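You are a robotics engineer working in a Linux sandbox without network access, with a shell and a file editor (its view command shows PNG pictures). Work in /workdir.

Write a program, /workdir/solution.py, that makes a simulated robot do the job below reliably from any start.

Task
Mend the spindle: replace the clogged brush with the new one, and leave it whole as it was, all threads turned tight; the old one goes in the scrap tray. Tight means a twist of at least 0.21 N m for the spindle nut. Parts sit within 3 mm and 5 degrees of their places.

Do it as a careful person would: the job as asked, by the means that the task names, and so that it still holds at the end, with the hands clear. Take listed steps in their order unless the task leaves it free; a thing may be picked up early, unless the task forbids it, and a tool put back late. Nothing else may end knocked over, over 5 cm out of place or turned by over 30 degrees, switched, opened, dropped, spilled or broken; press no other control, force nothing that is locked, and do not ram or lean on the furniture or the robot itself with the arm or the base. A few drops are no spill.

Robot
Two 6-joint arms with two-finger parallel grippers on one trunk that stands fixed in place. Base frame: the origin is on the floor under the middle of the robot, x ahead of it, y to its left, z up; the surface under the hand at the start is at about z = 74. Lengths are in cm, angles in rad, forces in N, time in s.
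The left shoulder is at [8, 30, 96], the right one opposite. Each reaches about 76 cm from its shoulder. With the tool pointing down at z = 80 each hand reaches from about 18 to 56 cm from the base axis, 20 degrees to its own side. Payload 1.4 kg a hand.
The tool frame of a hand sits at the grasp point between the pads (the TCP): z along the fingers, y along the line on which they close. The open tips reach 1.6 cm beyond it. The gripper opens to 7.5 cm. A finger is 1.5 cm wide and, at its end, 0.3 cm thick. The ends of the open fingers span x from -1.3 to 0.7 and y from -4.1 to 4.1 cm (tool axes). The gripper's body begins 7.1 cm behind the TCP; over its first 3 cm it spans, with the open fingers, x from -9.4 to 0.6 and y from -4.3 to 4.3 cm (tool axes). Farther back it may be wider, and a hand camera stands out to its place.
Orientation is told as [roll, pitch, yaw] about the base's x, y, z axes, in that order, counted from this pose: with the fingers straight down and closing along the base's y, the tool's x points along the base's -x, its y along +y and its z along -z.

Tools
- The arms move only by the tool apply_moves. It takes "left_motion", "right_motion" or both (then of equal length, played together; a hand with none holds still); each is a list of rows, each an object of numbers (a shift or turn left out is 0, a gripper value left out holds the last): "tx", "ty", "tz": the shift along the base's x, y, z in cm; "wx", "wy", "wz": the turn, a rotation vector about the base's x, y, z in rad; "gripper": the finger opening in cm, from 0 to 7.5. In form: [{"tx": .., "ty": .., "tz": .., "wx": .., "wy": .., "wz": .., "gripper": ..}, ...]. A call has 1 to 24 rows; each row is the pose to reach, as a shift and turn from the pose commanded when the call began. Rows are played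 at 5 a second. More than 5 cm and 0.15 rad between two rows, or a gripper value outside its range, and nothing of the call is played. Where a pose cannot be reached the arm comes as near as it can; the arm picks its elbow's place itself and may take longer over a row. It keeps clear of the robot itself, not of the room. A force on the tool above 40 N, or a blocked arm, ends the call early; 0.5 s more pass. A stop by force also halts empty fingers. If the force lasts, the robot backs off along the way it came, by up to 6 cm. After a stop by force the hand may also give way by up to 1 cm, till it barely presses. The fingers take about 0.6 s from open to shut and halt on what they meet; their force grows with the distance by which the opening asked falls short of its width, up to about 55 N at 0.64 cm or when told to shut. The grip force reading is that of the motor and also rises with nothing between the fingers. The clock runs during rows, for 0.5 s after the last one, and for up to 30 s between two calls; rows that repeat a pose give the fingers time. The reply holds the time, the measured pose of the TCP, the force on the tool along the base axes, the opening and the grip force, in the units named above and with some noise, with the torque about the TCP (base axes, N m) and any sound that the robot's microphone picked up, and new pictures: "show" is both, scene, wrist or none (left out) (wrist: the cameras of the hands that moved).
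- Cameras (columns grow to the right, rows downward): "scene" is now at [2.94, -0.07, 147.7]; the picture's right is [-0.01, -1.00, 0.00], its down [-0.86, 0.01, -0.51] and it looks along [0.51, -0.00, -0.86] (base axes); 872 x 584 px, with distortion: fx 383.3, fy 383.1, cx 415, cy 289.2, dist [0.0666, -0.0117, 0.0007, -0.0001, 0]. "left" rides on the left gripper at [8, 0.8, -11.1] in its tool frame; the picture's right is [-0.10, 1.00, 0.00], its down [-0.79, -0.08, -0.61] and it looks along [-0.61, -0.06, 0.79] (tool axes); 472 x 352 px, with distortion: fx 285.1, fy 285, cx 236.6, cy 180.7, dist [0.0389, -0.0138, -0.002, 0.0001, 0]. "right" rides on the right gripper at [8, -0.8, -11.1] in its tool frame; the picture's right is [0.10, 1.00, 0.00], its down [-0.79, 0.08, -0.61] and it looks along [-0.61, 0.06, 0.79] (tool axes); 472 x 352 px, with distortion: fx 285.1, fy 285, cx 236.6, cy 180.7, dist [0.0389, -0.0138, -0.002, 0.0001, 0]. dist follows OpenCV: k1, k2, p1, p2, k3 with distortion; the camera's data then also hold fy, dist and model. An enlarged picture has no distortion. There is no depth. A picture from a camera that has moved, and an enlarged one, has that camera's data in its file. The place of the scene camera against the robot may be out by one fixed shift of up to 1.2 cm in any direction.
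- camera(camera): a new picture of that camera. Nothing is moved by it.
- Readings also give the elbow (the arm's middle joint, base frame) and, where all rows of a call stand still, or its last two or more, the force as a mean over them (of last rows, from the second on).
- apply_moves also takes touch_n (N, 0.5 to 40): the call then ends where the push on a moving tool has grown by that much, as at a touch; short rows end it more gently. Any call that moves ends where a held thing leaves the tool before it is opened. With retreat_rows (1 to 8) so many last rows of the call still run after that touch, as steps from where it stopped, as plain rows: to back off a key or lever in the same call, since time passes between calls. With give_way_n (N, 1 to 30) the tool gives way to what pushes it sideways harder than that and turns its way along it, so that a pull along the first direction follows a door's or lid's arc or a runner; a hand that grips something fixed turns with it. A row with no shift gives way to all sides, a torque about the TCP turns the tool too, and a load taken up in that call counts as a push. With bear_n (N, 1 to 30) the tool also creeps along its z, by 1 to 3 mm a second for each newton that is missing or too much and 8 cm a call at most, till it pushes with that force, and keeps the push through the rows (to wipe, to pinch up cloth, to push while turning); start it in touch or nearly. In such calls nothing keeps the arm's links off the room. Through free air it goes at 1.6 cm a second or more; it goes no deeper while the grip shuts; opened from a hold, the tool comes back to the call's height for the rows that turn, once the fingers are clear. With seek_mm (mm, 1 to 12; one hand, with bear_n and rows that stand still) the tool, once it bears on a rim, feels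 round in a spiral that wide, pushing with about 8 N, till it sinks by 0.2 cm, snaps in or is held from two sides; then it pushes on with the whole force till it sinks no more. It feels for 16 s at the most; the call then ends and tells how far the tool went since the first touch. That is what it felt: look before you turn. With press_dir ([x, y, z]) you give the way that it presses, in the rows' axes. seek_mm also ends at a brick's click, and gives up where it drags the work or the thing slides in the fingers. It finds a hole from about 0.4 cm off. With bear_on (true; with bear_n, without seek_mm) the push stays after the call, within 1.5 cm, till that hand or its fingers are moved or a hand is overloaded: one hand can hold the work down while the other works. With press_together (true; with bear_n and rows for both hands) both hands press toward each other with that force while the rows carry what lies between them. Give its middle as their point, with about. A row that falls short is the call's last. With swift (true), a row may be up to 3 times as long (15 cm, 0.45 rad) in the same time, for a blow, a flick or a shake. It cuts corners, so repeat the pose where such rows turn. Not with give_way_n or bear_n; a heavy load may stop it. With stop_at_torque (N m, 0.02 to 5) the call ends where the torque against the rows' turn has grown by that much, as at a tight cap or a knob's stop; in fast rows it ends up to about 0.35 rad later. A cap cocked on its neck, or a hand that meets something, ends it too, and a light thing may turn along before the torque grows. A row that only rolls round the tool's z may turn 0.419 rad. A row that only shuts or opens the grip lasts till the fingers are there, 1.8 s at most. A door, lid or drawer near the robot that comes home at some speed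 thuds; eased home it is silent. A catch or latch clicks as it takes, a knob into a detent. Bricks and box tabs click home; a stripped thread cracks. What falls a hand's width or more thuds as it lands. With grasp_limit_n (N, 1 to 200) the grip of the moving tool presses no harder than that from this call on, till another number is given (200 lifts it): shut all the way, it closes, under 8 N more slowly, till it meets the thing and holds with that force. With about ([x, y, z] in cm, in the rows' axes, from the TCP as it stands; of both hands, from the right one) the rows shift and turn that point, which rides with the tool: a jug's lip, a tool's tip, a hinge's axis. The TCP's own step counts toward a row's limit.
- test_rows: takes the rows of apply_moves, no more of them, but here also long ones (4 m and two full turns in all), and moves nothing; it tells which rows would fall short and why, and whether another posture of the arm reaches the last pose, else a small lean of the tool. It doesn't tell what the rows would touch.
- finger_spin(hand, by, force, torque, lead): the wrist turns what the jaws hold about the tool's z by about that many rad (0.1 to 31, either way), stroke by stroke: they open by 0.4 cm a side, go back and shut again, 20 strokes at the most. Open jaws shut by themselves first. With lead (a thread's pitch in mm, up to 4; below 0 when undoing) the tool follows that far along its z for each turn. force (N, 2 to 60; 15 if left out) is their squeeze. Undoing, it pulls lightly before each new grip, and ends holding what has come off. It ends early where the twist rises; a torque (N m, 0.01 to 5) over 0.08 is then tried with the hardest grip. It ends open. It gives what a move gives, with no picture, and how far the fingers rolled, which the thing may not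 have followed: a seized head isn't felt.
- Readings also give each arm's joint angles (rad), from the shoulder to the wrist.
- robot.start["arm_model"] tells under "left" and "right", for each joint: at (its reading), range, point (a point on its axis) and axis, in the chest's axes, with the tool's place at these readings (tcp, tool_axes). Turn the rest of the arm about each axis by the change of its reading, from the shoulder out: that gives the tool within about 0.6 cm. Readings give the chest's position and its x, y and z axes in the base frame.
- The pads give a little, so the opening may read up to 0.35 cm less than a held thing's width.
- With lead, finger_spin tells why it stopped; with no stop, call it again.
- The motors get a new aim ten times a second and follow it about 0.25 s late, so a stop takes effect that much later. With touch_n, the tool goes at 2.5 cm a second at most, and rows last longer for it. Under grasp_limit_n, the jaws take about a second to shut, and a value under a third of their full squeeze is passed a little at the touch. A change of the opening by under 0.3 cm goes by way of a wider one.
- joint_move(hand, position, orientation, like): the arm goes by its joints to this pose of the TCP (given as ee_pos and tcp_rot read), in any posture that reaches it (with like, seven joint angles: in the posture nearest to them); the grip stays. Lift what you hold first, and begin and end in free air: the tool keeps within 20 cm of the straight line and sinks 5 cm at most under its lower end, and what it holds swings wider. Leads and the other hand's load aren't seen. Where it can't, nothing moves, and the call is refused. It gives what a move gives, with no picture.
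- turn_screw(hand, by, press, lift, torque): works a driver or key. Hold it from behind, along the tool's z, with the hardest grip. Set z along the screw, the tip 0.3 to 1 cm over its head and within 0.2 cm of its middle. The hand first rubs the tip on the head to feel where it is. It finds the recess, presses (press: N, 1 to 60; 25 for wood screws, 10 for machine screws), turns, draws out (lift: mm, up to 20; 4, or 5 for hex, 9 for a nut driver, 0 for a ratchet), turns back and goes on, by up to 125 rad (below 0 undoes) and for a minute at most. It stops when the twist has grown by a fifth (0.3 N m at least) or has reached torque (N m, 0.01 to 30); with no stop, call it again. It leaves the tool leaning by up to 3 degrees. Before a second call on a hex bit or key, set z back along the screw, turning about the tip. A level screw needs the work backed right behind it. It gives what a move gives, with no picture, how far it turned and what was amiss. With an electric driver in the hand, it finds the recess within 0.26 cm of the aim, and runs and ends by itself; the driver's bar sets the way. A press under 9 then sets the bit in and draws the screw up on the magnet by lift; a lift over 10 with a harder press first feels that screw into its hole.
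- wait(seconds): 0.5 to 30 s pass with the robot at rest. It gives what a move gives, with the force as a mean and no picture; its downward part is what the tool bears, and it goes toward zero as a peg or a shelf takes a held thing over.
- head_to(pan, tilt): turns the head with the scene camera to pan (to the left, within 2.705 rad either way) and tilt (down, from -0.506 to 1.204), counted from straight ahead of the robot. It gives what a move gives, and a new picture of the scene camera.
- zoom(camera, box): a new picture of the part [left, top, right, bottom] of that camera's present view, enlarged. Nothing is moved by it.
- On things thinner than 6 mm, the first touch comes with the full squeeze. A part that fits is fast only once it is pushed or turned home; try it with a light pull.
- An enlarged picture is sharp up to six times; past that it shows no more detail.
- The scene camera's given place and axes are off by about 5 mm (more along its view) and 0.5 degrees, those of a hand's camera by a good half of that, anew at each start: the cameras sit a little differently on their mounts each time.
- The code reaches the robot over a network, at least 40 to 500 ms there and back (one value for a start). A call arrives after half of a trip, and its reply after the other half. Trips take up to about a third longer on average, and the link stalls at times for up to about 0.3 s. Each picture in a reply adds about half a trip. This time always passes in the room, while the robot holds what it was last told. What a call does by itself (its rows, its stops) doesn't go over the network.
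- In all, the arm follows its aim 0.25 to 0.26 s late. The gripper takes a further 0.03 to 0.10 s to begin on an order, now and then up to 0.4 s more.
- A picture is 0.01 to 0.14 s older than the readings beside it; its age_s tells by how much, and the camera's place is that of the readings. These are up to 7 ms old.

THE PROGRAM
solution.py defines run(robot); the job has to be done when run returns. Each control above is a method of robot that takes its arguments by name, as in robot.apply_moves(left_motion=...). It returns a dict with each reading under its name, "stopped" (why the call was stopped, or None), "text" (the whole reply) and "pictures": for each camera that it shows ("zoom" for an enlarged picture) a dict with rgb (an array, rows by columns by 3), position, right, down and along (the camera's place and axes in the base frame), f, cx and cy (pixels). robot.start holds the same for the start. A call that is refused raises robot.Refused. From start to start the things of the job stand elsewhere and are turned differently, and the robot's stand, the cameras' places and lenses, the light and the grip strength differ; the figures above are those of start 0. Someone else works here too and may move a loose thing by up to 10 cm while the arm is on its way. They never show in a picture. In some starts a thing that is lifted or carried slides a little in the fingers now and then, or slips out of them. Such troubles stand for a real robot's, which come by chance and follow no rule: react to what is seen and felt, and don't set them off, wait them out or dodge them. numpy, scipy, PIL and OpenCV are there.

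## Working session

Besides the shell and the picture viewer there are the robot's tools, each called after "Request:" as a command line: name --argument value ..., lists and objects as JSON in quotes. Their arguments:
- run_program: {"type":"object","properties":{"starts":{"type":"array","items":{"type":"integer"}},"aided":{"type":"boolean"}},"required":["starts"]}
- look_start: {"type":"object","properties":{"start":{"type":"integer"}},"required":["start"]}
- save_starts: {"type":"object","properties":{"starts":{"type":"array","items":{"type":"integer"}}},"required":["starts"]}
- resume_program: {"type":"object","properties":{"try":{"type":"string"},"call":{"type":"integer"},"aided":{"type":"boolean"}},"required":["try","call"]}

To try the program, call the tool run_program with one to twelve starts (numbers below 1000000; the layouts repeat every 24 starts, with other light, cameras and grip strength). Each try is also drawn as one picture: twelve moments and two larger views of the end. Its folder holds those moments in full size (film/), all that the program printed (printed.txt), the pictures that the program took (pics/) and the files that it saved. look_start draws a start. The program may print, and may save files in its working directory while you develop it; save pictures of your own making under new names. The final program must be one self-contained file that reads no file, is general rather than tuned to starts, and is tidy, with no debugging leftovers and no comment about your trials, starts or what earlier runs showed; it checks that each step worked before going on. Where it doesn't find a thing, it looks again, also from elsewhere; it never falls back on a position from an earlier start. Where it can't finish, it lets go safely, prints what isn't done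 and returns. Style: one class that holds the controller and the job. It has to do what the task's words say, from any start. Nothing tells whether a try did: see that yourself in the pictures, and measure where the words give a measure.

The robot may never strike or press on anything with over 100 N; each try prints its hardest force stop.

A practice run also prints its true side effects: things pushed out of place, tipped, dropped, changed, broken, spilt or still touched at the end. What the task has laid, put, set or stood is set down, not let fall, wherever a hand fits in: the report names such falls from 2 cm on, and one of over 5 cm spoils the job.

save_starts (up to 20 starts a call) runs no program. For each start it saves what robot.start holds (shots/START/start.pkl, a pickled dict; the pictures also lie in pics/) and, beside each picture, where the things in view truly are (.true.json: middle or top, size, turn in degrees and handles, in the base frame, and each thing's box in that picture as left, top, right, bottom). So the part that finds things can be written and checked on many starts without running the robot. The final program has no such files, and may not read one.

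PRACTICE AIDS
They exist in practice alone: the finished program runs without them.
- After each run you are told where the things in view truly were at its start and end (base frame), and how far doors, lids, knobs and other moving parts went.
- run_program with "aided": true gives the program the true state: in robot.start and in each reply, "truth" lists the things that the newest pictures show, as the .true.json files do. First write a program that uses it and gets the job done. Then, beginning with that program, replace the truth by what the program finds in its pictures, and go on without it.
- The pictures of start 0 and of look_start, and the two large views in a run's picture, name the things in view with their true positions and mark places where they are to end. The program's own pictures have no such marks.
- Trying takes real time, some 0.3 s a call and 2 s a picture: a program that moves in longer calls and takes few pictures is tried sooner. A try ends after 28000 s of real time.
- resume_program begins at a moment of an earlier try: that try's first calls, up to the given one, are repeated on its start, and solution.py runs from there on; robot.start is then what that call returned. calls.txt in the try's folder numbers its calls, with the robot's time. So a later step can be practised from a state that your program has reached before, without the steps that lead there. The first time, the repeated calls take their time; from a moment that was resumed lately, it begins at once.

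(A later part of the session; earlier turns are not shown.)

```bash
cd /workdir && cat src/g_seeing.py
```

```text
    # ------------------------------------------------------------------------ seeing

    def enlarge(self, camera, lens, frame, point, width):
        """An undistorted picture that shows about so many cm around a point."""
        size = np.array(np.shape(lens["rgb"])[1::-1])
        local = carry(inverse(frame), point)
        depth = max(local[2], 1.0)
        half = size / size[0] * np.clip(lens["f"] * width / depth, size[0] / 6, size[0]) / 2
        middle = np.clip([lens["cx"], lens["cy"]] + lens["f"] * local[:2] / depth, half, size - half)
        box = [int(round(value)) for value in np.r_[middle - half, middle + half]]
        return self.call("zoom", camera=camera, box=box)["pictures"]["zoom"]

    def head_view(self, point, width):
        head = self.head
        picture = self.enlarge("scene", head.lens, head.correction @ camera_pose(head.lens), point, width)
        view = make_view(picture, head.correction @ camera_pose(picture), head.mat)
        return without(view, [(x, y, STAND_TOP - 0.5) for x in (5, STAND_EDGE) for y in (-45, 45)])

    def hand_view(self, arm, point, width, mask=True):
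        """The hand camera's view of a point, with the tool's pose at that moment.
        The hand and what it holds are masked, unless told otherwise."""
        picture = self.enlarge(arm.name, arm.lens, self.tool(arm) @ arm.mount, point, width)
        reading = camera_pose(picture) @ inverse(arm.given_mount)
        tool = true_pose(arm, reading)
        view = make_view(picture, tool @ arm.mount, arm.mat)
        view.tool, view.reading = tool, reading
        return without(view, *[carry(tool, block) for block in hand_blocks(self.width(arm)) if mask])

    def view_past_load(self, arm, point, width):
        view = self.hand_view(arm, point, width)
        return without(view, hull_of(arm.held, view.tool @ arm.grip, 0.25))

    def without_known(self, view, but=None):
        """A view in which the spindle's column and the other loose parts are masked."""
        column = [cylinder(self.spindle, max(r0, r1) + 0.1, max(low, 1.2), high)
                  for low, high, r0, r1 in self.spindle_shape().solids]
        hulls = column + [hull_of(each, each.pose, 0.1) for each in self.loose(but)]
        return without(view, *[hull for hull in hulls if carry(inverse(view.pose), hull)[:, 2].min() > 1])

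    def learn_mount(self, arm):
        """Find where the camera truly sits on the hand from how it sees the open fingers."""
        if arm.mount_known:
            return
        view = self.hand_view(arm, self.tool(arm)[:3, 3], 16, mask=False)
        edges = finger_edges(self.width(arm))
        found = fit(view, lambda eye: edges, view.tool, spread(0.3, 0.25 * DEG), view.tool[:3, 3])
        if found.support > 0.65:
            arm.mount, arm.mount_known = inverse(found.pose) @ view.pose, True

    def shaft_point(self, height):
        return carry(self.spindle, [0, 0, height])

    def spindle_shape(self, but=None):
        return stacked(SPINDLE, [each for each in self.parts if each.place == "spindle" and each is not but])

    def sight_spindle(self, arm, view, but=None):
        """Correct the arm's readings by where its camera sees the spindle.  Gives the fit, if any."""
        error, prior = expected_error(arm, view.reading), error_doubt(arm, view.reading) + spread(0.1, 0.4 * DEG)
        found = fit_shape(view, self.spindle_shape(but), self.spindle, prior, view.tool[:3, 3])
        if found.support < 0.5:
            return None
        firmness = np.linalg.inv(found.cov) - np.linalg.inv(prior)
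        measured = twist_between(view.reading, self.spindle @ inverse(found.pose) @ view.tool)
        evidence = np.linalg.inv(found.cov) @ (measured - error) + firmness @ error
        soften = np.linalg.inv(np.eye(6) + firmness @ spread(0.03, 0.08 * DEG))
        add_sighting(arm, view.reading, soften @ firmness, soften @ evidence)
        found.now = true_pose(arm, view.reading) @ inverse(view.tool) @ found.pose
        return found

    def go_to_look(self, arm, point, aside, tilt, back):
        """Bring the open fingers to some cm short of a point, headed so many degrees aside from the way
        to it, or as near to that as the arm reaches.  False if there is no room there."""
        ahead = self.heading_to(arm, point)
        heading = ahead + aside * DEG
        for short in range(15):
            fingertips = point - about(2, heading) @ [back, 0, 0] - about(2, ahead) @ [short, 0, 0]
            goal = hand_over(fingertips, heading, tilt * DEG)
            if self.slack(arm, goal) > 0.05 and self.gaps(goal, hand_balls(WIDE_OPEN)).min() > 2:
                self.travel(arm, goal, WIDE_OPEN, rest=2)
                return True
        return False

    def ready(self, arm):
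        """Have the other arm out of the way, and this one's errors known from looks at the spindle."""
        for other in self.arms:
            if other is not arm:
                self.park(other)
        for height, *stance in [(21, 0, 22, 9), (19, -55, 16, 6), (19, 55, 16, 6),
                                (14, 0, 35, 12), (18, -30, 30, 10), (18, 30, 30, 10)]:
            if len(arm.sightings) < 3 and self.go_to_look(arm, self.shaft_point(height), *stance):
                self.learn_mount(arm)
                view = self.hand_view(arm, self.shaft_point(9), 40)
                if arm.mount_known and self.sight_spindle(arm, view) and arm.mat is None:
                    arm.mat = mat_tone(self.without_known(view), self.free_mat)
        if len(arm.sightings) < 2 or arm.mat is None:
            raise Setback(f"the {arm.name} hand's camera did not find the spindle")

    def inspect_grip(self, arm):
        """See how the held part lies between the fingers.  False if the camera cannot make it out."""
        thing = arm.held
        if self.is_empty(arm):
            raise Setback(f"the {thing.name} has left the fingers")
        if not self.feels(arm, thing) or abs(np.cos(upright_tilt(arm.grip) + 26 * DEG)) < np.cos(64 * DEG):
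            return False
        view = self.hand_view(arm, middle_of(thing, self.tool(arm) @ arm.grip), thing.width + 5)
        axes = block_diag(view.tool[:3, :3], view.tool[:3, :3])
        best = None
        for slide, turn in ((0.35, 5), (0.8, 10), (0.8, 25)):
            prior = axes @ spread([slide, 0.06, slide], np.array([1, turn, 1]) * DEG) @ axes.T
            found = fit_part(view, thing, view.tool @ arm.grip, prior, carry(view.tool, FINGERTIP), trust=0.08)
            if found.support > (best.support + 0.05 if best else 0.45):
                best = found
            if best and best.support > 0.62:
                break
        if best:
            arm.grip = squared(thing, inverse(view.tool) @ best.pose)
        return best is not None

    def see_on_shaft(self, arm, thing, *rises):
        """Look for a part on the shaft, near one of these heights above its seat, and note where it is."""
        view = self.hand_view(arm, self.shaft_point(thing.seat - 1 + np.mean(rises)), 17 + np.ptp(rises))
        low, high = thing.seat + min(rises) - 0.3, thing.seat + max(rises) + thing.height + 0.4
        seen = self.sight_spindle(arm, without(view, cylinder(self.spindle, thing.width / 2 + 0.2, low, high)), thing)
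        if seen is None:
            raise Setback("the hand's camera did not find the spindle")
        frames = [seen.pose @ pose(UP * (thing.seat + rise)) for rise in rises]
        prior = spread([0.02, 0.02, 0.35], 0.7 * DEG)
        found = max((fit_shape(view, thing.shape, frame, prior, frame[:3, 3]) for frame in frames),
                    key=lambda each: each.support)
        if found.support < 0.45 or not shows(view, thing, found.pose):
            thing.place = "lost"
            return False
        thing.place, thing.rise = "spindle", carry(inverse(seen.pose), found.pose[:3, 3])[2] - thing.seat
        return True

    def check_on_shaft(self, arm, thing, rise):
        if not self.see_on_shaft(arm, thing, rise):
            raise Setback(f"the {thing.name} is not seen on the shaft")

    def in_tray(self, points):
        return self.tray is not None and (abs(carry(inverse(self.tray), points)[..., :2]) < TRAY_HALF).all()

    def ground(self, point):
        """The spot under a point: on the spindle's plate, in the tray or on the table."""
        on_plate = (abs(carry(inverse(self.spindle), point)[:2]) < SPINDLE.plate[:2]).all()
        return np.r_[point[:2], TABLE + (SPINDLE.plate[3] if on_plate else TRAY_FLOOR * self.in_tray(point))]

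    def see_loose(self, look, thing, point):
        """Look for a part near a point, in a view taken by look(point, width), and note where it is."""
        spot = self.ground(point)
        view = self.without_known(look(spot + UP * thing.height / 2, thing.width + 9), but=thing)
        found = recognise(view, thing, spot)
        if found is None or not shows(view, thing, found):
            thing.place = "lost"
            return False
        thing.place, thing.pose = "tray" if self.in_tray(hull_of(thing, found, -0.6)) else "table", found
        thing.rise = 0.0
        return True

    def check_loose(self, arm, thing, point):
        """See a part near a point from where the hand is; else from elsewhere, and bring the hand back."""
        look, start, opening = partial(self.hand_view, arm), self.tool(arm), self.width(arm)
        if self.see_loose(look, thing, point):
            return
        for aside, tilt in ((0, -20), (-60 * np.sign(arm.base[1]), 0)):
            if self.go_to_look(arm, point + UP * 8, aside, tilt, 1) and self.see_loose(look, thing, point):
                return self.travel(arm, start, min(opening, WIDE_OPEN), rest=2)
        thing.missed_at.append(point[:2])
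        raise Setback(f"the {thing.name} is not where it was")

    def mat_is_bare(self, arm, spot):
        """Whether the hand's camera sees nothing but the mat where the held part is to go."""
        flat = colour_map(self.without_known(self.view_past_load(arm, spot, 24)))
        other = flat.seen & ~flat.masks["mat"] & (distance_from(spot) < arm.held.width / 2 + 1.2)
        return not patches(other, 3)

    def likely_spots(self, view, thing, cells=True):
        """Spots, not yet tried in vain, where a view shows a patch of a part's colour and size."""
        flat = colour_map(self.without_known(view, but=thing))
        mask = flat.masks[thing.colour] & cells & ~behind(self.leaflet, flat.eye, thing.height)
        size = thing.width * (thing.width + thing.height) / 1.3
        found = [each for each in patches(mask, size / 5) if len(each) * CELL ** 2 < 5 * size]
        found.sort(key=lambda each: abs(np.log(len(each) * CELL ** 2 / size)))
        spots = [footing(flat, each.mean(0), thing.height / 2) for each in found]
        return [spot for spot in spots if not missed(thing, spot)][:4]

    def see_tray(self, view, guess):
        frames = guess @ pose(np.zeros(3), about(2, np.arange(12) * np.pi / 12))
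        found = fit_silhouette(view, "yellow", TRAY_CORNERS, frames)
        if found.support > 0.75:
            self.tray = found.pose
        return found.support > 0.75

    def find_tray(self, look, view):
        """Look closer, by look(point, width), at the yellow patches of a view.  True if one is the tray."""
        flat = colour_map(view)
        found = patches(flat.masks["yellow"] & ~behind(self.leaflet, flat.eye, 0.0), 40)
        guesses = [footing(flat, cells.mean(0), TRAY_RIM / 2) for cells in found[:2]]
        return any(self.see_tray(look(guess, 34), pose(guess)) for guess in guesses)

    def find_spindle(self):
        """Find the spindle with the head camera, and correct that camera's place by it."""
        head, prior = self.head, spread(0.7, np.array([0.3, 0.3, 3]) * DEG)
        for pan, tilt in ((0.0, 1.05), (0.0, 0.92), (0.2, 1.0), (-0.2, 1.0)):
            head.lens = self.call("head_to", pan=pan, tilt=tilt)["pictures"]["scene"]
            view = self.head_view(MAT_MIDDLE, 105)
            view.mat = head.mat = mat_tone(view, np.hypot(MAP_X - MAT_MIDDLE[0], MAP_Y / 2) < 14)
            flat = colour_map(view)
            green = flat.masks["green"] & ~behind(find_leaflet(flat), flat.eye, 0.0)
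            for cells in sorted(patches(green, 50), key=lambda each: abs(each[:, 1].mean()))[:3]:
                middle, _, angle = cv2.minAreaRect(cells.astype(np.float32))
                guess = pose(footing(flat, np.array(middle), 0.8), about(2, ((angle + 45) % 90 - 45) * DEG))
                view = self.head_view(carry(guess, UP * 7), 36)
                found = fit_shape(view, self.spindle_shape(), guess, prior, guess[:3, 3])
                if found.support > 0.5:
                    turn = about(2, np.arctan2(found.pose[1, 0], found.pose[0, 0]))
                    self.spindle = pose(np.r_[found.pose[:2, 3], TABLE], turn)
                    head.correction = self.spindle @ inverse(found.pose)
                    return
        raise Setback("the spindle is not to be seen")

    def survey(self):
        """Find everything: with the head while both arms are out of the way, then, if need be, with the hands."""
        for arm in self.arms:
            self.learn_mount(arm)
            self.park(arm)
        if self.spindle is None:
            self.find_spindle()
        view = self.head_view(MAT_MIDDLE, 105)
        flat = colour_map(view)
        self.leaflet = find_leaflet(flat) or self.leaflet
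        self.free_mat = flat.masks["mat"] & ~behind(self.leaflet, flat.eye, 0.0)
        if self.head.first_tone is None:
            self.head.first_tone = flat.tone
        changed = abs(flat.tone - self.head.first_tone).max(-1) > 0.12
        sought = [each for each in self.parts if each.place != "spindle"]
        for thing in sought:
            thing.place = "lost"
        self.tray = None
        self.find_tray(self.head_view, view)
        for thing in sought:
            spots = self.likely_spots(view, thing, changed if thing in (self.old, self.nut) else True)
            if thing.pose is not None and not missed(thing, middle_of(thing, thing.pose)):
                spots.append(middle_of(thing, thing.pose))
            if not any(self.see_loose(self.head_view, thing, spot) for spot in spots) and spots:
                thing.pose = pose(spots[0])
        if self.tray is None and not any(self.find_tray(*each) for each in self.look_around()):
            raise Setback("the scrap tray is nowhere to be seen")
        for thing in sought:
            if thing.place == "lost" and not self.search(thing):
                raise Setback(f"the {thing.name} is nowhere to be seen")

    def nearest_arms(self):
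        return sorted(self.arms, key=lambda arm: (not arm.sightings, np.linalg.norm(arm.base - self.shaft_point(0))))

    def look_around(self, *frames):
        """Take the hand cameras to these frames and around the spindle; gives each camera's look and a wide view."""
        points = [frame[:3, 3] for frame in frames if frame is not None]
        points += [self.shaft_point(0) + [x, y, 0] for x, y in ((7, 0), (-10, 0), (0, -18), (0, 18))]
        for arm in self.nearest_arms():
            self.ready(arm)
            for point, aside in product(points, (0, -60, 60)):
                if self.go_to_look(arm, np.r_[point[:2], TABLE + 14], aside, 0, 5):
                    yield partial(self.hand_view, arm), self.hand_view(arm, point, 90)

    def search(self, thing):
        """Look with the hand cameras for a part that the head did not see: on the shaft, then all around."""
        if not any(each.place == "spindle" and each.seat >= thing.seat for each in self.parts):
            arm = self.nearest_arms()[0]
            self.ready(arm)
            rises = np.arange(0, SHAFT_TIP - thing.seat - 0.3, 0.75)
            for aside in (0, 40):
                if self.go_to_look(arm, self.shaft_point(SHAFT_TIP + 3), aside, 15, 3):
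                    if self.see_on_shaft(arm, thing, *rises):
                        return True
        return any(self.see_loose(look, thing, spot) for look, view in self.look_around(thing.pose, self.tray)
                   for spot in self.likely_spots(view, thing))
```

```bash
cd /workdir && cat src/h_steps.py src/z_run.py
```

```text
    # ------------------------------------------------------------------------ planning

    def site(self, thing, place, frame=None):
        """A part's pose at a place, and how far it has to rise from there to be clear, even if it slides a little."""
        if place == "spindle":
            level, clear = thing.seat + thing.rise, SHAFT_TIP + 0.8 + 0.3 * thing.height
            return SimpleNamespace(place=place, pose=pose(self.shaft_point(level)), rise=clear - level)
        return SimpleNamespace(place=place, pose=pose(self.ground(self.tray[:3, 3])) if frame is None else frame,
                               rise=4.8)

    def site_of(self, thing):
        return self.site(thing, thing.place, thing.pose)

    def strain(self, arm, thing, site, tools, opening):
        """Cost of tool poses, one for each of ASIDES, to which the open hand comes down around a part."""
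        column = np.array([shifted(tools, UP * share * site.rise) for share in (0, 0.5, 1)])
        balls = hand_balls(opening)
        slack, gaps = self.slack(arm, column).min(0), self.gaps(column, balls, thing).min(0)
        cost = ASIDES ** 2 + 2 * (np.maximum(0, 1.6 - gaps) ** 2).sum(-1)
        cost += 15 * np.maximum(0, 0.15 - slack) + 200 * np.maximum(0, 0.08 - slack)
        scraping = self.headroom(tools, balls[balls[:, 2] < -3]) < 0.3
        return np.where((slack < 0) | (gaps.min(-1) < 0) | scraping, np.inf, cost)

    def holds(self, thing, site, usual=False):
        """The ways in which a hand can take a part at a site, cheapest first.
        Unless only the usual ones are asked for, it may tilt far, open less and reach less deep."""
        middle, axis = middle_of(thing, site.pose), site.pose[:3, 2]
        shallow = thing.depth - min(0.8, thing.height / 2) * abs(axis[2])
        narrow = thing.width + 1.2
        styles = [(thing.opening, thing.depth, 0), (narrow, thing.depth, 4), (narrow, shallow, 10)]
        usual = usual or site.place == "spindle"
        found = []
        for arm, tilt, (opening, depth, extra) in product(self.arms, USUAL_TILTS if usual else ALL_TILTS,
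                                                          styles[:1] if usual else styles):
            headings = self.heading_to(arm, middle) + ASIDES
            along, across, up = (axis @ about(2, headings)).T
            upright = tilt - np.arctan2(-along, up)
            upright = wrap(upright) if thing.underside else wrap(2 * upright) / 2
            tools = hand_over(middle - UP * depth, headings, tilt)
            cost = self.strain(arm, thing, site, tools, opening) + extra + (across / 0.12) ** 2 + (not arm.sightings)
            cost += tilt_cost(tilt, np.clip(upright, LEAST_TILT, MOST_TILT) - upright)
            cost[abs(across) > 0.45] = np.inf
            if cost.min() < np.inf:
                tool = tools[cost.argmin()]
                found.append(SimpleNamespace(cost=cost.min(), arm=arm, tool=tool, opening=opening,
                                             grip=centred(thing, inverse(tool) @ site.pose)))
        return sorted(found, key=lambda hold: hold.cost)

    def stance(self, arm, thing, grip, site):
        """The best tool pose in which a hand with this grip has a part at a site, as upright as can be."""
        upright, spot = upright_tilt(grip), site.pose[:3, 3]
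        limits = [(LEAST_TILT, MOST_TILT), (-25 * DEG, 35 * DEG)]
        tilts, extra = {float(np.clip(upright, *each)) for each in limits}, 0.0
        if site.place == "spindle":
            tilts = [upright] if -5 * DEG < upright < 34 * DEG else []
            extra = 2 * max(0.0, abs(upright / DEG - 18) - 8)
        best = SimpleNamespace(cost=np.inf)
        for tilt in tilts:
            tools = resting(thing, spot, self.heading_to(arm, spot) + ASIDES, tilt - upright) @ inverse(grip)
            cost = self.strain(arm, thing, site, tools, thing.opening) + tilt_cost(tilt, tilt - upright) + extra
            if cost.min() < best.cost:
                best = SimpleNamespace(cost=cost.min(), tool=tools[cost.argmin()], tip=tilt - upright)
        return best

    def plan(self, thing, holds, site):
        """Which of these holds serves best to bring a part to a site.  The cost is infinite if none does."""
        best = SimpleNamespace(cost=np.inf, site=site)
        for hold in holds:
            if hold.cost < best.cost:
                cost = hold.cost + self.stance(hold.arm, thing, hold.grip, site).cost
                best = SimpleNamespace(cost=cost, site=site, hold=hold) if cost < best.cost else best
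        return best

    def free_spots(self):
        """Spots on the mat with room for a part and the hand: near the spindle, far from the table's edge."""
        mat = cv2.morphologyEx(self.free_mat.astype(np.uint8), cv2.MORPH_CLOSE, np.ones((7, 7)))
        room = CELL * cv2.distanceTransform(np.pad(mat, 1), cv2.DIST_L2, 5)[1:-1, 1:-1]
        for each in self.loose():
            room = np.minimum(room, distance_from(middle_of(each, each.pose)) - each.width / 2)
        spots = np.dstack([MAP_X, MAP_Y, 0 * MAP_X + TABLE, room])[::8, ::8].reshape(-1, 4)
        spots = spots[spots[:, 3] > 3.5]
        away = spots[:, :3] - self.spindle[:3, 3]
        cost = 0.25 * np.linalg.norm(away, axis=1) + 0.2 * np.maximum(0, -away[:, 0]) + np.maximum(0, 6 - spots[:, 3])
        return spots[np.argsort(cost), :3]

    def way_station(self, thing, holds):
        """A plan that takes a part to a free spot; if it can be, to one from which it can go on to its goal."""
        holds = [hold for arm in self.arms for hold in [each for each in holds if each.arm is arm][:4]]
        plans, good = [], 0
        for rank, spot in enumerate(self.free_spots()):
            plan = self.plan(thing, holds, self.site(thing, "table", pose(spot)))
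            if plan.cost < np.inf:
                onward = self.plan(thing, self.holds(thing, plan.site, usual=True), self.site(thing, thing.goal)).cost
                plan.cost += min(onward, 60) + 0.15 * rank
                plans.append(plan)
                good += onward < np.inf
            if good == 10 or len(plans) == 150:
                break
        return min(plans, key=lambda plan: plan.cost, default=SimpleNamespace(cost=np.inf))

    # ------------------------------------------------------------------------ handling

    def sink(self, arm, tool, what):
        """Go over a pose and straight down to it."""
        over = tool.copy()
        over[2, 3] = self.tool(arm)[2, 3]
        if self.glide(arm, over, tool, pace=1.0, rest=2) or self.tool(arm)[2, 3] - tool[2, 3] > 0.8:
            raise Setback(f"the hand met something on its way down to the {what}")

    def lift(self, arm, thing, frame, rise):
        """With the fingers shut on a part that has this pose, take it straight up.
        A light part needs a firm grip only while it slides on the shaft."""
        on_shaft = thing.place == "spindle"
        arm.held, arm.grip = thing, centred(thing, inverse(self.tool(arm)) @ frame)
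        thing.place, thing.rise, thing.missed_at = "hand", 0.0, []
        if not on_shaft:
            self.squeeze(arm, CARRYING_GRIP)
        stopped = self.glide(arm, shifted(self.tool(arm), UP * rise), pace=1.0, rest=2)
        if stopped:
            raise Setback(f"the {thing.name} did not come up ({stopped})")
        self.inspect_grip(arm)
        if self.around_shaft(arm):
            self.back_off(arm)
            self.inspect_grip(arm)
        if on_shaft:
            self.squeeze(arm, CARRYING_GRIP)

    def take(self, thing, hold):
        """Look at a part from close by and pick it up.  False if it turns out to lie otherwise than planned."""
        arm, planned = hold.arm, self.site_of(thing)
        self.ready(arm)
        self.travel(arm, shifted(hold.tool, UP * planned.rise), hold.opening, rest=2)
        if thing.place == "spindle":
            self.check_on_shaft(arm, thing, thing.rise)
        else:
            self.check_loose(arm, thing, middle_of(thing, thing.pose))
        site = self.site_of(thing)
        shift = middle_of(thing, site.pose) - middle_of(thing, planned.pose)
        if np.linalg.norm(shift) > 1.2 or abs(site.pose[:3, 2] @ planned.pose[:3, 2]) < np.cos(20 * DEG):
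            return False
        thing.missed_at.append(site.pose[:2, 3])
        self.sink(arm, shifted(hold.tool, shift), thing.name)
        self.shut_hand(arm, thing, FULL_GRIP)
        self.lift(arm, thing, site.pose, site.rise + 0.3)
        return True

    def hover(self, arm, site):
        """Carry the held part to above a site, and give the stance that the hand is to take there."""
        stance = self.stance(arm, arm.held, arm.grip, site)
        if stance.cost == np.inf:
            raise Setback(f"the hand cannot bring the {arm.held.name} to the {site.place}")
        self.travel(arm, shifted(stance.tool, UP * site.rise), rest=2)
        return stance

    def held_pose(self, arm):
        return self.tool(arm) @ arm.grip

    def placing(self, arm, spot, tip=0.0):
        """The tool pose, headed as now, that has the held part rest on a spot."""
        return resting(arm.held, spot, self.hand_heading(arm), tip) @ inverse(arm.grip)

    def let_go(self, arm, opening, rise):
        """Open the fingers and rise.  Only a look tells where the part is then."""
        thing = arm.held
        thing.place, thing.pose = "lost", self.held_pose(arm)
        self.open_hand(arm, opening)
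        if rise:
            self.glide(arm, shifted(self.tool(arm), UP * rise), pace=1.5, rest=2)

    def set_down(self, arm, site, tip, leeway):
        """From above a site, stand the held part there, let go and see that it stands."""
        thing, spot = arm.held, site.pose[:3, 3]
        self.inspect_grip(arm)
        tool = self.placing(arm, spot, tip)
        self.sink(arm, shifted(tool, UP * 0.7), site.place)
        self.glide(arm, shifted(tool, UP * -0.35), pace=0.4, rest=2)
        self.let_go(arm, thing.width + leeway, site.rise)
        self.check_loose(arm, thing, spot)

    def put_aside(self, arm):
        """Stand the held part on a free spot of the mat."""
        thing = arm.held
        for _ in range(3):
            plan = self.way_station(thing, [SimpleNamespace(cost=0.0, arm=arm, grip=arm.grip)])
            if plan.cost == np.inf:
                break
            spot = plan.site.pose[:3, 3]
            stance = self.hover(arm, plan.site)
            self.free_mat &= distance_from(spot) > 3
            if self.mat_is_bare(arm, spot):
                return self.set_down(arm, plan.site, stance.tip, 1.6)
        raise Setback(f"there is no free spot within reach for the {thing.name}")

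    def put_in_tray(self, arm):
        """Look at the tray from a little short of it, then stand the held part in its middle."""
        site = self.site(arm.held, "tray")
        stance = self.stance(arm, arm.held, arm.grip, site)
        for back in (7, 5, 3, 0) if stance.cost < np.inf else ():
            lookout = shifted(stance.tool, about(2, heading_of(stance.tool)) @ [-back, 0, site.rise + 2])
            if self.slack(arm, lookout) > 0.03 and self.gaps(lookout, self.riders(arm, None)).min() > 1.5:
                self.travel(arm, lookout, rest=2)
                break
        self.inspect_grip(arm)
        looks = partial(self.view_past_load, arm), self.head_view
        if not any(self.see_tray(look(self.tray[:3, 3], 34), self.tray) for look in looks):
            raise Setback("the scrap tray is not where it was")
        site = self.site(arm.held, "tray")
        self.set_down(arm, site, self.hover(arm, site).tip, 1.0)

    def try_shaft(self, arm, aside):
        """Line the held part's bore up with the shaft's tip and lower it.  True if it went on."""
        if not self.inspect_grip(arm):
            raise Setback(f"the {arm.held.name} does not lie in the fingers as it should")
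        seen = self.sight_spindle(arm, self.view_past_load(arm, self.shaft_point(12), 20))
        if seen is None:
            raise Setback("the hand's camera did not find the spindle")
        tip = carry(seen.now, [0, 0, SHAFT_TIP])
        target = tip + about(2, self.hand_heading(arm)) @ aside
        self.glide(arm, self.placing(arm, target + UP * 0.55), pace=0.5, rest=2)
        for _ in range(4):
            miss = target - self.held_pose(arm)[:3, 3]
            if np.linalg.norm(miss[:2]) < 0.07:
                break
            self.nudge(arm, np.r_[0.8 * miss[:2], 0.3 * (miss[2] + 0.4)])
        self.nudge(arm, UP * (tip[2] - 1.0 - (true_pose(arm, arm.aim) @ arm.grip)[2, 3]), pace=0.3)
        self.inspect_grip(arm)
        if tip[2] - self.held_pose(arm)[2, 3] > 0.45:
            return True
        self.glide(arm, self.placing(arm, np.r_[self.held_pose(arm)[:2, 3], tip[2] + 1.3]), pace=0.6, rest=2)
        return False

    def slide_on(self, arm):
        """Put the held part onto the shaft and slide it down as far as it goes."""
        thing = arm.held
        self.hover(arm, self.site(thing, "spindle"))
        self.squeeze(arm, FULL_GRIP)
        asides = [(0, 0, 0), (0, 0, 0), (-0.17, 0, 0), (0.17, 0, 0), (0, 0.17, 0), (0, -0.17, 0)]
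        if not any(self.try_shaft(arm, aside) for aside in asides):
            raise Setback(f"the {thing.name} did not go onto the shaft")
        rest = self.shaft_point(thing.seat + (THREAD_LENGTH if thing is self.nut else 0))
        for press in (0.35, 1.0):
            self.glide(arm, self.placing(arm, rest - UP * press), pace=0.6, rest=2)
            if self.held_pose(arm)[2, 3] - rest[2] < 0.45:
                return
        raise Setback(f"the {thing.name} stuck on the shaft")

    def mount(self, arm):
        """Put the held part on the spindle; the nut is run down and tightened too."""
        thing = arm.held
        self.slide_on(arm)
        self.let_go(arm, thing.opening, 0 if thing is self.nut else self.site(thing, "spindle").rise)
        self.check_on_shaft(arm, thing, THREAD_LENGTH if thing is self.nut else 0.0)
        if thing is self.nut:
            self.screw_down(arm, self.sweep([arm]))

    # ------------------------------------------------------------------------ the nut

    def nut_pose(self, rise, heading, tilt):
        level = self.nut.seat + self.nut.height / 2 - self.nut.depth
        return hand_over(self.shaft_point(level) + np.multiply.outer(rise, UP), heading, tilt)

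    def sweep(self, arms):
        """The arm, tilt and range of headings with which the nut can be turned farthest."""
        aside, best = np.arange(-80, 81, 5) * DEG, None
        for arm, tilt in product(arms, USUAL_TILTS[:4]):
            ahead = self.heading_to(arm, self.spindle[:3, 3])
            tools = np.array([self.nut_pose(rise, ahead + aside, tilt) for rise in (0.0, THREAD_LENGTH + 0.5)])
            gaps = self.gaps(tools, hand_balls(4.2), self.nut)[..., 1:]
            fine = ((self.slack(arm, tools) > 0.05) & (gaps.min(-1) > 1)).all(0)
            runs = np.split(np.arange(len(aside)), np.flatnonzero(~fine))
            run = max((each[fine[each]] for each in runs), key=len)
            merit = len(run) - 15 * tilt
            if len(run) > 6 and (best is None or merit > best.merit):
                low, high = ahead + aside[run[[0, -1]]]
                best = SimpleNamespace(merit=merit, arm=arm, tilt=tilt, low=low, high=high, middle=(low + high) / 2,
                                       lead=PITCH * (high - low) / (2 * np.pi))
        if best is None:
            raise Setback("the hand has no room to turn the nut")
        return best

    def swing(self, arm, start, end, rises, tilt, pace, **options):
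        """Turn the hand about the shaft from one heading to another, from one rise of the nut to another."""
        shares = eased(abs(end - start) / pace)
        tools = self.nut_pose(rises[0] + shares * (rises[1] - rises[0]), start + shares * (end - start), tilt)
        rows = list(reading_for(arm, tools))
        return self.play(arm, rows + rows[-1:], swift=pace > 0.14, **options)

    def regrip(self, arm, heading, rise, tilt, force):
        """Let go of the nut, swing round to a heading and take hold again."""
        self.open_hand(arm, self.nut.width + 1.4)
        now = heading + wrap(self.hand_heading(arm) - heading)
        if self.swing(arm, now, heading, (rise, rise), tilt, 0.33):
            raise Setback("the hand met something at the nut")
        self.shut_hand(arm, self.nut, force)

    def go_to_nut(self, arm):
        """Bring the open fingers around the nut on the shaft, and give the sweep with which they turn it."""
        self.ready(arm)
        sweep, nut = self.sweep([arm]), self.nut
        self.travel(arm, self.nut_pose(2.6, sweep.middle, sweep.tilt), nut.opening, rest=2)
        self.check_on_shaft(arm, nut, nut.rise)
        self.sink(arm, self.nut_pose(nut.rise, sweep.middle, sweep.tilt), nut.name)
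        return sweep

    def unscrew(self, arm):
        """Turn the nut off its thread and lift it clear of the shaft."""
        sweep, nut = self.go_to_nut(arm), self.nut
        self.tight = False
        for _ in range(6):
            for _ in range(max(1, int(np.ceil((THREAD_LENGTH + 0.02 - nut.rise) / sweep.lead)))):
                self.regrip(arm, sweep.low, nut.rise, sweep.tilt, FULL_GRIP if nut.rise < 0.2 else TURNING_GRIP)
                if self.swing(arm, sweep.low, sweep.high, (nut.rise, nut.rise + sweep.lead), sweep.tilt, 0.28):
                    raise Setback("the hand was stopped while it turned the nut")
                nut.rise = min(nut.rise + sweep.lead, THREAD_LENGTH)
            self.regrip(arm, sweep.middle, nut.rise, sweep.tilt, FULL_GRIP)
            before = self.tool(arm)[2, 3]
            self.nudge(arm, UP * 0.9, pace=0.3)
            gain = self.tool(arm)[2, 3] - before
            if gain > 0.4:
                nut.rise += gain
                site = self.site_of(nut)
                return self.lift(arm, nut, site.pose, site.rise + 0.3)
            self.nudge(arm, UP * -0.9, pace=0.3)
            self.open_hand(arm, nut.opening)
            self.check_on_shaft(arm, nut, nut.rise)
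        raise Setback("the nut did not come off")

    def run_down(self, arm, sweep):
        """With the open fingers around the nut, turn it down its thread.  True once it meets the flange."""
        nut = self.nut
        for stroke in range(int(2.5 * THREAD_LENGTH / sweep.lead) + 4):
            self.regrip(arm, sweep.high, nut.rise, sweep.tilt, TURNING_GRIP)
            low = nut.rise - (0.3 if nut.rise > THREAD_LENGTH - 0.15 else 0.0)
            stopped = self.swing(arm, sweep.high, sweep.low, (low, low - sweep.lead), sweep.tilt, 0.28,
                                 stop_at_torque=0.2)
            resisted = stopped or self.twist_felt(arm) > 0.22
            nut.rise = max(0.0, nut.rise - sweep.lead)
            if resisted or stroke % 4 == 3:
                self.open_hand(arm, nut.opening)
                self.check_on_shaft(arm, nut, nut.rise)
                if resisted and nut.rise < 0.1:
                    return True
        return False

    def screw_down(self, arm, sweep):
        """Run the nut down and tighten it.  If it does not run down, take it off for a new start."""
        nut = self.nut
        if not self.run_down(arm, sweep):
            self.open_hand(arm, nut.opening)
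            self.back_off(arm)
            self.unscrew(arm)
            raise Setback("the nut did not run down")
        heading, most = sweep.middle + 0.3, 0.0
        self.regrip(arm, heading, 0.0, sweep.tilt, FULL_GRIP)
        for _ in range(20):
            self.swing(arm, heading, heading - 0.04, (0, 0), sweep.tilt, 0.05)
            heading -= 0.04
            most = max(most, self.twist_felt(arm))
            if most > TIGHTEN_TO:
                break
        self.tight = most > TIGHT_ENOUGH
        print(f"The nut took a twist of {most:.2f} N m.")
        self.open_hand(arm, nut.opening)
        self.back_off(arm)
        self.check_on_shaft(arm, nut, 0.0)
        if not self.tight:
            raise Setback("the nut did not get tight")

    # ------------------------------------------------------------------------ the steps

    def move(self, thing, home):
        """Pick a part up and bring it to its goal, if it is to go home and one hand can do that; else to the mat."""
        holds = self.holds(thing, self.site_of(thing))
        plan = self.plan(thing, holds if home else [], self.site(thing, thing.goal))
        if plan.cost > 20:
            by_the_mat = self.way_station(thing, holds)
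            plan = by_the_mat if by_the_mat.cost + 8 < plan.cost else plan
        if plan.cost == np.inf:
            raise Setback(f"no hand can get at the {thing.name}")
        arm = plan.hold.arm
        if thing is self.nut and thing.place == "spindle":
            self.unscrew(arm)
        elif not self.take(thing, plan.hold):
            return
        {"table": self.put_aside, "tray": self.put_in_tray, "spindle": self.mount}[plan.site.place](arm)

    def fasten(self):
        arm = self.sweep(self.arms).arm
        self.screw_down(arm, self.go_to_nut(arm))

    def next_step(self):
        """What has to be done next, going by where the parts are; None if the job is done."""
        stack = sorted((each for each in self.parts if each.place == "spindle"), key=lambda each: each.seat)
        wanted = [self.new, self.flange, self.nut]
        for thing in wanted:
            if thing.place == "tray":
                return partial(self.move, thing, False)
        for found, due in zip(stack, wanted):
            if found is not due or (found.rise > 0.25 and found is not self.nut):
                return partial(self.move, stack[-1], stack[-1] is self.old)
        if self.old.place != "tray":
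            return partial(self.move, self.old, True)
        if len(stack) < len(wanted):
            return partial(self.move, wanted[len(stack)], True)
        return None if self.tight else self.fasten

    def free_hands(self):
        """After a setback: get clear of the work, and stand what a hand still holds on the mat."""
        for arm in self.arms if self.spindle is not None else ():
            if arm.held and self.is_empty(arm):
                self.let_go(arm, arm.held.opening, 0)
            elif not arm.held and self.width(arm) < WIDE_OPEN - 1.5:
                self.open_hand(arm, self.width(arm) + 1.2)
            self.back_off(arm)
            if arm.held:
                self.inspect_grip(arm)
                self.put_aside(arm)

    def go_round(self):
        """See where everything is and carry on from there.  True if the look shows that the job is done."""
        self.free_hands()
        self.survey()
        if self.next_step() is None:
            return True
        for _ in range(STEPS):
            step = self.next_step()
            if step is None:
                return False
            step()
        raise Setback("the parts do not stay where they are put")

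    def withdraw(self):
        """Leave the hands empty and clear; a part with no better place is lowered till it touches."""
        with suppress(Setback, self.robot.Refused):
            self.free_hands()
        for arm in self.arms:
            with suppress(Setback, self.robot.Refused):
                if arm.held:
                    self.nudge(arm, UP * -self.lowest(arm), touch_n=12)
                    self.let_go(arm, arm.held.opening, 0)
                    self.back_off(arm)
                self.park(arm)

    def work(self):
        setbacks, done = [], False
        for _ in range(ROUNDS):
            try:
                done = self.go_round()
            except (Setback, self.robot.Refused) as setback:
                setbacks.append(str(setback))
                print(f"Setback: {setback}.")
            if done or (setbacks and setbacks.count(setbacks[-1]) >= RETRIES):
                break
        self.withdraw()
        if done:
            print("The spindle is whole with its new brush, and the clogged one is in the scrap tray.")
            return
        missing = [f"the {each.name} is not seen at its place ({each.goal})"
                   for each in self.parts if each.place != each.goal]
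        print("Not done: " + "; ".join(missing + ["the nut is not known to be tight"] * (not self.tight)) + ".")


def run(robot):
    SpindleJob(robot).work()
```

```bash
cd /workdir && cat dev/mock.py && cat dev/wrap.py && cat dev/mk.sh && cat dev/drop.py && ls runs/018_start29 && head -30 runs/018_start29/calls.txt
```

```text
# planning-only mock: ideal arms, vision replaced by a true state.  usage: mock.py [drop=name:seed] starts...
import sys; sys.path.insert(0,'/workdir/dev')
from t2 import und
from util import *
import time, lay, traceback
exec(''.join(open(f).read() for f in sorted(glob.glob('/workdir/src/[a-y]_*.py'))))
class Fake:
    class Refused(Exception): pass
    def __init__(s,i):
        s.start=pickle.load(open(f'/workdir/shots/{i}/start.pkl','rb')); s.t=0; s.path=[]
        s.T={h:pose(s.start[h+'_ee_pos'],about(2,s.start[h+'_tcp_rot'][2])@about(1,s.start[h+'_tcp_rot'][1])@about(0,s.start[h+'_tcp_rot'][0])@FINGERS_DOWN) for h in('left','right')}; s.w=dict(left=7.5,right=7.5)
    def apply_moves(s,left_motion=None,right_motion=None,swift=False,**k):
        h='left' if left_motion else 'right'; rows=left_motion or right_motion; assert 1<=len(rows)<=24
        P=[s.T[h]]+[twisted(s.T[h],np.array([r[k] for k in 'tx ty tz wx wy wz'.split()])) for r in rows]
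        for a,b in zip(P,P[1:]):
            d=twist_between(a,b); m=3 if swift else 1
            assert np.linalg.norm(d[:3])<=5*m and np.linalg.norm(d[3:])<=.15*m,d
        arm=[a for a in s.job.arms if a.name==h][0]; sl=posture(arm.base,np.array(P[1:])).slack.min()
        if sl<-0.01: s.notes.append('slack %.2f in %s'%(sl,sys._getframe(3).f_code.co_name))
        s.T[h]=P[-1]; s.t+=.2*len(rows)+.8; s.path+=[(h,p,arm.held and arm.held.name) for p in P[1:]]
        if rows[0].get('gripper'): s.w[h]=rows[0]['gripper']
        e=Rotation.from_matrix(P[-1][:3,:3]@FINGERS_DOWN).as_euler('xyz')
        return {h+'_ee_pos':P[-1][:3,3],h+'_tcp_rot':e,h+'_grip_width':s.w[h],h+'_wrist_torque':[0,0,.5],'stopped':None}
short=lambda t:t.name.split()[-1 if 'brush' not in t.name else 0]
class Mock(SpindleJob):
    drop=None
    def note(s,x): s.robot.notes.append(x)
    def learn_mount(s,arm): arm.mount_known=True; arm.mat=1
    def hand_view(s,arm,*a,**k): return SimpleNamespace(tool=s.tool(arm),reading=s.reading(arm),covered=np.zeros((2,2),bool),pose=np.eye(4),f=1,centre=np.zeros(2))
    def head_view(s,*a): pass
    def sight_spindle(s,arm,view,but=None): add_sighting(arm,view.reading,np.eye(6)*100,np.zeros(6)); return SimpleNamespace(now=s.spindle)
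    def see_tray(s,*a): return True
    def mat_is_bare(s,*a): return True
    def inspect_grip(s,arm):
        if s.drop and arm.held.name.split()[0]==s.drop[0]:
            t=arm.held; rng=np.random.default_rng(s.drop[1]+s.i*100); s.drop=None
            tip=rng.choice([0,0,np.pi/2,np.pi if t is s.nut else 0]); side=rng.integers(3)
            while True:
                d=rng.uniform(-1,1,2)*[12,16]
                if side: k=rng.integers(2); d[k]=np.sign(d[k])*(SPINDLE.plate[k]+t.width/2+.05); d[1-k]=rng.uniform(-5,5)
                p=s.shaft_point(0)+np.r_[d,0]
                if (abs(d)>np.array(SPINDLE.plate[:2])+t.width/2).any() and not behind(s.leaflet,np.array([3,0,147]),-8)[int((p[0]-18)/CELL),int((p[1]+48)/CELL)] and np.linalg.norm(p-s.tray[:3,3])>11 and all(np.linalg.norm(p-x.pose[:3,3])>5.5 for x in s.loose()): break
            h=rng.uniform(-3,3); s.true[t.name]=resting(t,p,h,tip); s.note('DROP %s at %s tip %.0f head %.0f'%(short(t),d.round(1),tip/DEG,h/DEG))
            t.place='lost'; s.open_hand(arm,4); raise Setback('dropped')
        return True
    def shut_hand(s,arm,thing,force): s.robot.w[arm.name]=thing.width; s.play(arm,[arm.aim]*3)
    def see_on_shaft(s,arm,thing,*r): thing.place,thing.rise='spindle',r[0]; return True
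    def see_loose(s,look,thing,point):
        thing.pose=s.true[thing.name]; thing.place='tray' if s.in_tray(thing.pose[:3,3]) else 'table'; return True
    def lift(s,arm,thing,*a):
        s.pick='%s %s t%.0f w%.1f z%.1f'%(arm.name[0].upper(),short(thing),np.arctan2(np.hypot(*s.tool(arm)[:2,2])*np.sign(s.tool(arm)[:2,2]@about(2,s.hand_heading(arm))[:2,0]),-s.tool(arm)[2,2])/DEG,s.op,carry(s.tool(arm),FINGERTIP)[2]-74); super().lift(arm,thing,*a)
    def take(s,thing,hold): s.op=hold.opening; return super().take(thing,hold)
    op=0
    def let_go(s,arm,*a):
        t=arm.held; H=s.held_pose(arm); m=middle_of(t,H); tip=np.arccos(np.clip(H[2,2],-1,1)); at=m[2]>80
        s.note('%s s%.2f->%s%s'%(s.pick,s.slack(arm,np.array([s.tool(arm),shifted(s.tool(arm),UP*3)])).min(),'shaft' if at else 'tray' if s.in_tray(m) else (m-s.shaft_point(0))[:2].round(),' tip%.0f'%(tip/DEG) if tip>.02 else ''))
        s.true[t.name]=resting(t,s.ground(m),np.arctan2(-H[1,2],-H[0,2]),0 if tip<.65 else np.pi/2 if tip<2.2 else np.pi); super().let_go(arm,*a)
    def survey(s):
        for arm in s.arms: s.learn_mount(arm); s.park(arm)
        if s.spindle is None:
            v=make_view(und(s.robot.start['pictures']['scene']),camera_pose(s.robot.start['pictures']['scene']),None); v.mat=mat_tone(v,np.hypot(MAP_X-38,MAP_Y/2)<14)
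            v=without(v, [(x, y, STAND_TOP - 0.5) for x in (5, STAND_EDGE) for y in (-45, 45)])
            flat=colour_map(v); s.leaflet=find_leaflet(flat); s.free_mat=flat.masks['mat']&~behind(s.leaflet,flat.eye,0); d=lay.truth(s.i)
            for k,x in lay.truth((s.i+24)%48 if (s.i+24)%48<40 else s.i).items(): d.setdefault(k,x)
            g=lambda n:np.r_[d[n]['centre'][:2],74]
            s.spindle=pose(g('spindle nut')); s.tray=pose(g('scrap tray'),about(2,d['scrap tray']['yaw']*DEG)); s.true={'new brush':pose(g('new brush'))}
        for t in s.parts:
            if t.place!='spindle': s.see_loose(None,t,None)
    def go_round(s):
        try: return super().go_round()
        except Setback as e:
            if str(e)!='dropped': s.note('SETBACK %s in %s'%(e,[f.name for f in traceback.extract_tb(e.__traceback__)][2:]))
            raise
def mock(i,drop=None):
    r=Fake(i); r.notes=[]; j=r.job=Mock(r); j.i=i; j.drop=drop; t=time.time(); j.work()
    return r,time.time()-t,j.next_step() is None
if __name__=='__main__':
    _p=print; print=lambda *a:None; drop=None
    for a in sys.argv[1:]:
        if a.startswith('drop='): drop=(a[5:].split(':')[0],int(a.split(':')[1])); continue
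        r,t,ok=mock(int(a),drop); _p(a,'OK' if ok else 'FAIL','cpu %.0f sim %.0f'%(t,r.t),' | '.join(r.notes),flush=True)


# ======================= DEV ONLY =======================
import pickle, time, traceback, sys, os
np.set_printoptions(precision=2, suppress=True, linewidth=200)
LOG = []; FITS = []
_DEV = open('dev.txt', 'w'); _print = print
def dprint(*a, **k): _print(*a, file=_DEV, flush=True)
def print(*a, **k): _print(*a); dprint('PRINT', *a)
class Spy:
    def __init__(s, robot):
        s._r = robot; s.start = robot.start; s.Refused = robot.Refused; s.n = 0; s.last = dict(robot.start)
    def __getattr__(s, name):
        def call(**kw):
            r = getattr(s._r, name)(**kw); s.n += 1; s.last.update(r)
            e = {k: v for k, v in s.last.items() if k not in ('pictures', 'arm_model')}
            e['call'] = name; e['kw'] = kw; e['n'] = s.n
            e['pics'] = {c: dict(p) for c, p in (r.get('pictures') or {}).items()}
            LOG.append(e)
            if name != 'zoom':
                x = [l for l in r['text'].split('\n') if l and not l.startswith(('left_', 'right_', 'chest', 'head', 'time', 'truth', 'left joints', 'right joints'))]
                if x or r['stopped']: dprint('   #%d t=%s STOPPED=%s TEXT %s' % (s.n, r.get('time_s'), r['stopped'], x))
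            return r
        return call
_fit = fit
def fit(view, edges, frame, prior, pivot, *a):
    r = _fit(view, edges, frame, prior, pivot, *a)
    f = sys._getframe(1)
    if f.f_code.co_name == 'fit_shape': body = f.f_locals['body']; f = f.f_back
    else: body = None
    while f.f_code.co_name.startswith('<'): f = f.f_back
    who = f.f_code.co_name
    px, n, _ = edge_geometry(view, edges, r.pose, r.pose[:3, 3])
    w = nearest_edges(view, px, n, 1.0)[1] if len(px) else []
    FITS.append(dict(who=who, n=len(LOG), px=px, w=w, covered=np.packbits(view.covered), pose=view.pose, f=view.f, centre=view.centre,
                     pic=[i for i, e in enumerate(LOG) for p in e['pics'].values() if p['rgb'] is view.rgb or (p['rgb'].shape == view.rgb.shape and p['f'] == view.f and np.array_equal(p['rgb'], view.rgb))][-1],
                     frame=frame, prior=prior, pivot=pivot, mat=view.mat, body=body and vars(body), res=vars(r), tool=getattr(view, 'tool', None), reading=getattr(view, 'reading', None)))
    dprint('   fit%d #%d %s sup %.2f n %d d %s deg %s sd %s %s' % (len(FITS) - 1, len(LOG), who, r.support, len(px), r.twist[:3], r.twist[3:] / DEG, np.sqrt(np.diag(r.cov))[:3], np.sqrt(np.diag(r.cov))[3:] / DEG))
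    return r
def truth(name):
    t = LOG[-1].get('truth') if LOG else None
    t = t['things'] if isinstance(t, dict) else t
    for x in t or ():
        if x['name'] == name: return x
def show(job, arm, tag=''):
    L = job.readings; h = arm.name; T = job.tool(arm)
    dprint('  #%d' % len(LOG), tag, 't', L['time_s'], 'tip', carry(T, FINGERTIP) - job.spindle[:3, 3], 'rot', L[h + '_tcp_rot'], 'F', L[h + '_contact_force'], 'T', L[h + '_wrist_torque'], 'w', L[h + '_grip_width'], L[h + '_grip_force'])
def dev_run(robot, body):
    t = time.time(); c = time.process_time()
    try: body(Spy(robot))
    except Exception as e: traceback.print_exc(file=_DEV); print('CRASH', repr(e), traceback.format_tb(e.__traceback__)[-1][-200:])
    finally:
        print('DEV real %.0f s cpu %.0f s calls %d' % (time.time() - t, time.process_time() - c, len(LOG)))
        for e in LOG:
            for p in e['pics'].values(): p['rgb'] = cv2.imencode('.png', p['rgb'])[1]
        pickle.dump(dict(log=LOG, fits=FITS, start={k: v for k, v in robot.start.items() if k != 'pictures'}), open('log.pkl', 'wb'))

def _trace(name, after=False):
    f = getattr(SpindleJob, name)
    def g(self, *a, **k):
        d = [getattr(x, 'name', x if isinstance(x, (str, int, float)) else '.') for x in a]
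        if not after: dprint('#%d t=%s %s %s' % (len(LOG), self.readings['time_s'], name, d))
        r = f(self, *a, **k)
        if after:
            arm = a[0]; extra = ''
            if arm.held is not None and arm.grip is not None:
                H = self.tool(arm) @ arm.grip; extra = ' held %s lean %s' % (H[:3, 3] - self.spindle[:3, 3], H[:2, 2] / DEG)
                t = truth(arm.held.name)
                if t: extra += ' true %s %s' % (t['centre'], t['tilt'])
            show(self, arm, '%s %s -> %s%s' % (name, d[1:], r if isinstance(r, (float, str, bool)) else '', extra)) if self.spindle is not None else None
        return r
    setattr(SpindleJob, name, g)
for _n in 'survey search move unscrew screw_down slide_on set_down put_aside put_in_tray take free_hands fasten withdraw'.split(): _trace(_n)
for _n in 'glide nudge swing shut_hand inspect_grip'.split(): _trace(_n, True)
def _seen(name):
    f = getattr(SpindleJob, name)
    def g(self, a, thing, *b):
        r = f(self, a, thing, *b); t = truth(thing.name)
        dprint('  #%d' % len(LOG), name, thing.name, r, thing.place, 'rise %.2f' % thing.rise,
               (middle_of(thing, thing.pose), 'tip %.0f' % (np.arccos(np.clip(thing.pose[2, 2], -1, 1)) / DEG)) if r and name == 'see_loose' else '', t and (t['centre'], t['tilt']))
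        return r
    setattr(SpindleJob, name, g)
_seen('see_loose'); _seen('see_on_shaft')
_sil = fit_silhouette
def fit_silhouette(view, colour, *a):
    r = _sil(view, colour, *a); dprint('   silhouette #%d' % len(LOG), colour, 'sup %.2f' % r.support, r.pose[:3, 3], 'yaw %.0f' % (np.arctan2(r.pose[1, 0], r.pose[0, 0]) / DEG), colour == 'yellow' and truth('scrap tray')); return r
_shows = shows
def shows(view, thing, frame):
    hull = hull_of(thing, frame, 0.0); seen = silhouette(view, hull) & ~view.covered
    red = colours(log_tone(view.rgb, 1.5) - view.mat)["red"]; area = cv2.contourArea(cv2.convexHull(project(view, hull).astype(np.float32)))
    r = _shows(view, thing, frame); dprint('   shows', thing.name, r, 'seen %.2f' % (seen.sum() / area), ' '.join('%s %.2f' % (k, (seen & m).sum() / max(1, seen.sum())) for k, m in colours(log_tone(view.rgb, 1.5) - view.mat).items() if (seen & m).sum() > .03 * seen.sum())); return r
_bare = SpindleJob.mat_is_bare
def _b(self, arm, spot):
    r = _bare(self, arm, spot); dprint('   bare #%d' % len(LOG), r, spot); return r
SpindleJob.mat_is_bare = _b
#!/bin/bash
# usage: mk.sh experiment.py  (dev build)
cd /workdir; cat src/[a-y]_*.py dev/wrap.py "$1" > solution.py; python -m pyflakes solution.py 2>/dev/null | head -20; python -c "import ast;ast.parse(open('solution.py').read())"
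class Dropper(SpindleJob):
    def setup(s):
        s.rng = np.random.default_rng(int(np.asarray(s.readings['pictures']['scene']['rgb']).sum()))
        s.victim, s.nth = [(s.nut, 1), (s.nut, 1), (s.nut, 2), (s.nut, 2), (s.flange, 1), (s.flange, 2), (s.old, 1), (s.new, 1)][s.rng.integers(8)]
        s.count = 0
        return s
    def play(s, arm, readings, opening=None, **o):
        if arm.held is not None and arm.held is s.victim and sys._getframe(1).f_code.co_name == 'travel':
            s.count += 1
            if s.count == s.nth:
                k = max(1, int((len(readings) - 2) * s.rng.uniform(.15, .85)))
                super().play(arm, readings[:k]); w = s.width(arm)
                print('DEV drop', arm.held.name, s.nth, (s.held_pose(arm)[:3, 3] - s.spindle[:3, 3]).round(1))
                super().play(arm, list(readings[k:k + 1]) * 3, min(7.5, w + 1.5)); super().play(arm, [arm.aim] * 3, 0)
                return 'dropped for practice'
        return super().play(arm, readings, opening, **o)
def run(robot): dev_run(robot, lambda r: Dropper(r).setup().work())
calls.txt
dev.txt
film
film.png
log.pkl
pics
printed.txt
solution.py
1 0.1 s zoom
2 2.4 s apply_moves
3 2.6 s zoom
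4 5.0 s apply_moves
5 6.3 s head_to
6 6.5 s zoom
7 6.8 s zoom
8 8.1 s zoom
9 8.4 s zoom
10 8.9 s zoom
11 13.8 s apply_moves
12 13.9 s zoom
13 18.3 s apply_moves
14 18.4 s zoom
15 23.7 s apply_moves
16 23.9 s zoom
17 27.5 s apply_moves
18 27.7 s zoom
19 30.6 s apply_moves
20 31.8 s apply_moves
21 33.9 s apply_moves
22 35.5 s apply_moves
23 38.9 s apply_moves
24 40.1 s apply_moves
25 43.2 s apply_moves
26 44.7 s apply_moves
27 48.0 s apply_moves
28 49.3 s apply_moves
29 52.4 s apply_moves
30 53.9 s apply_moves
```

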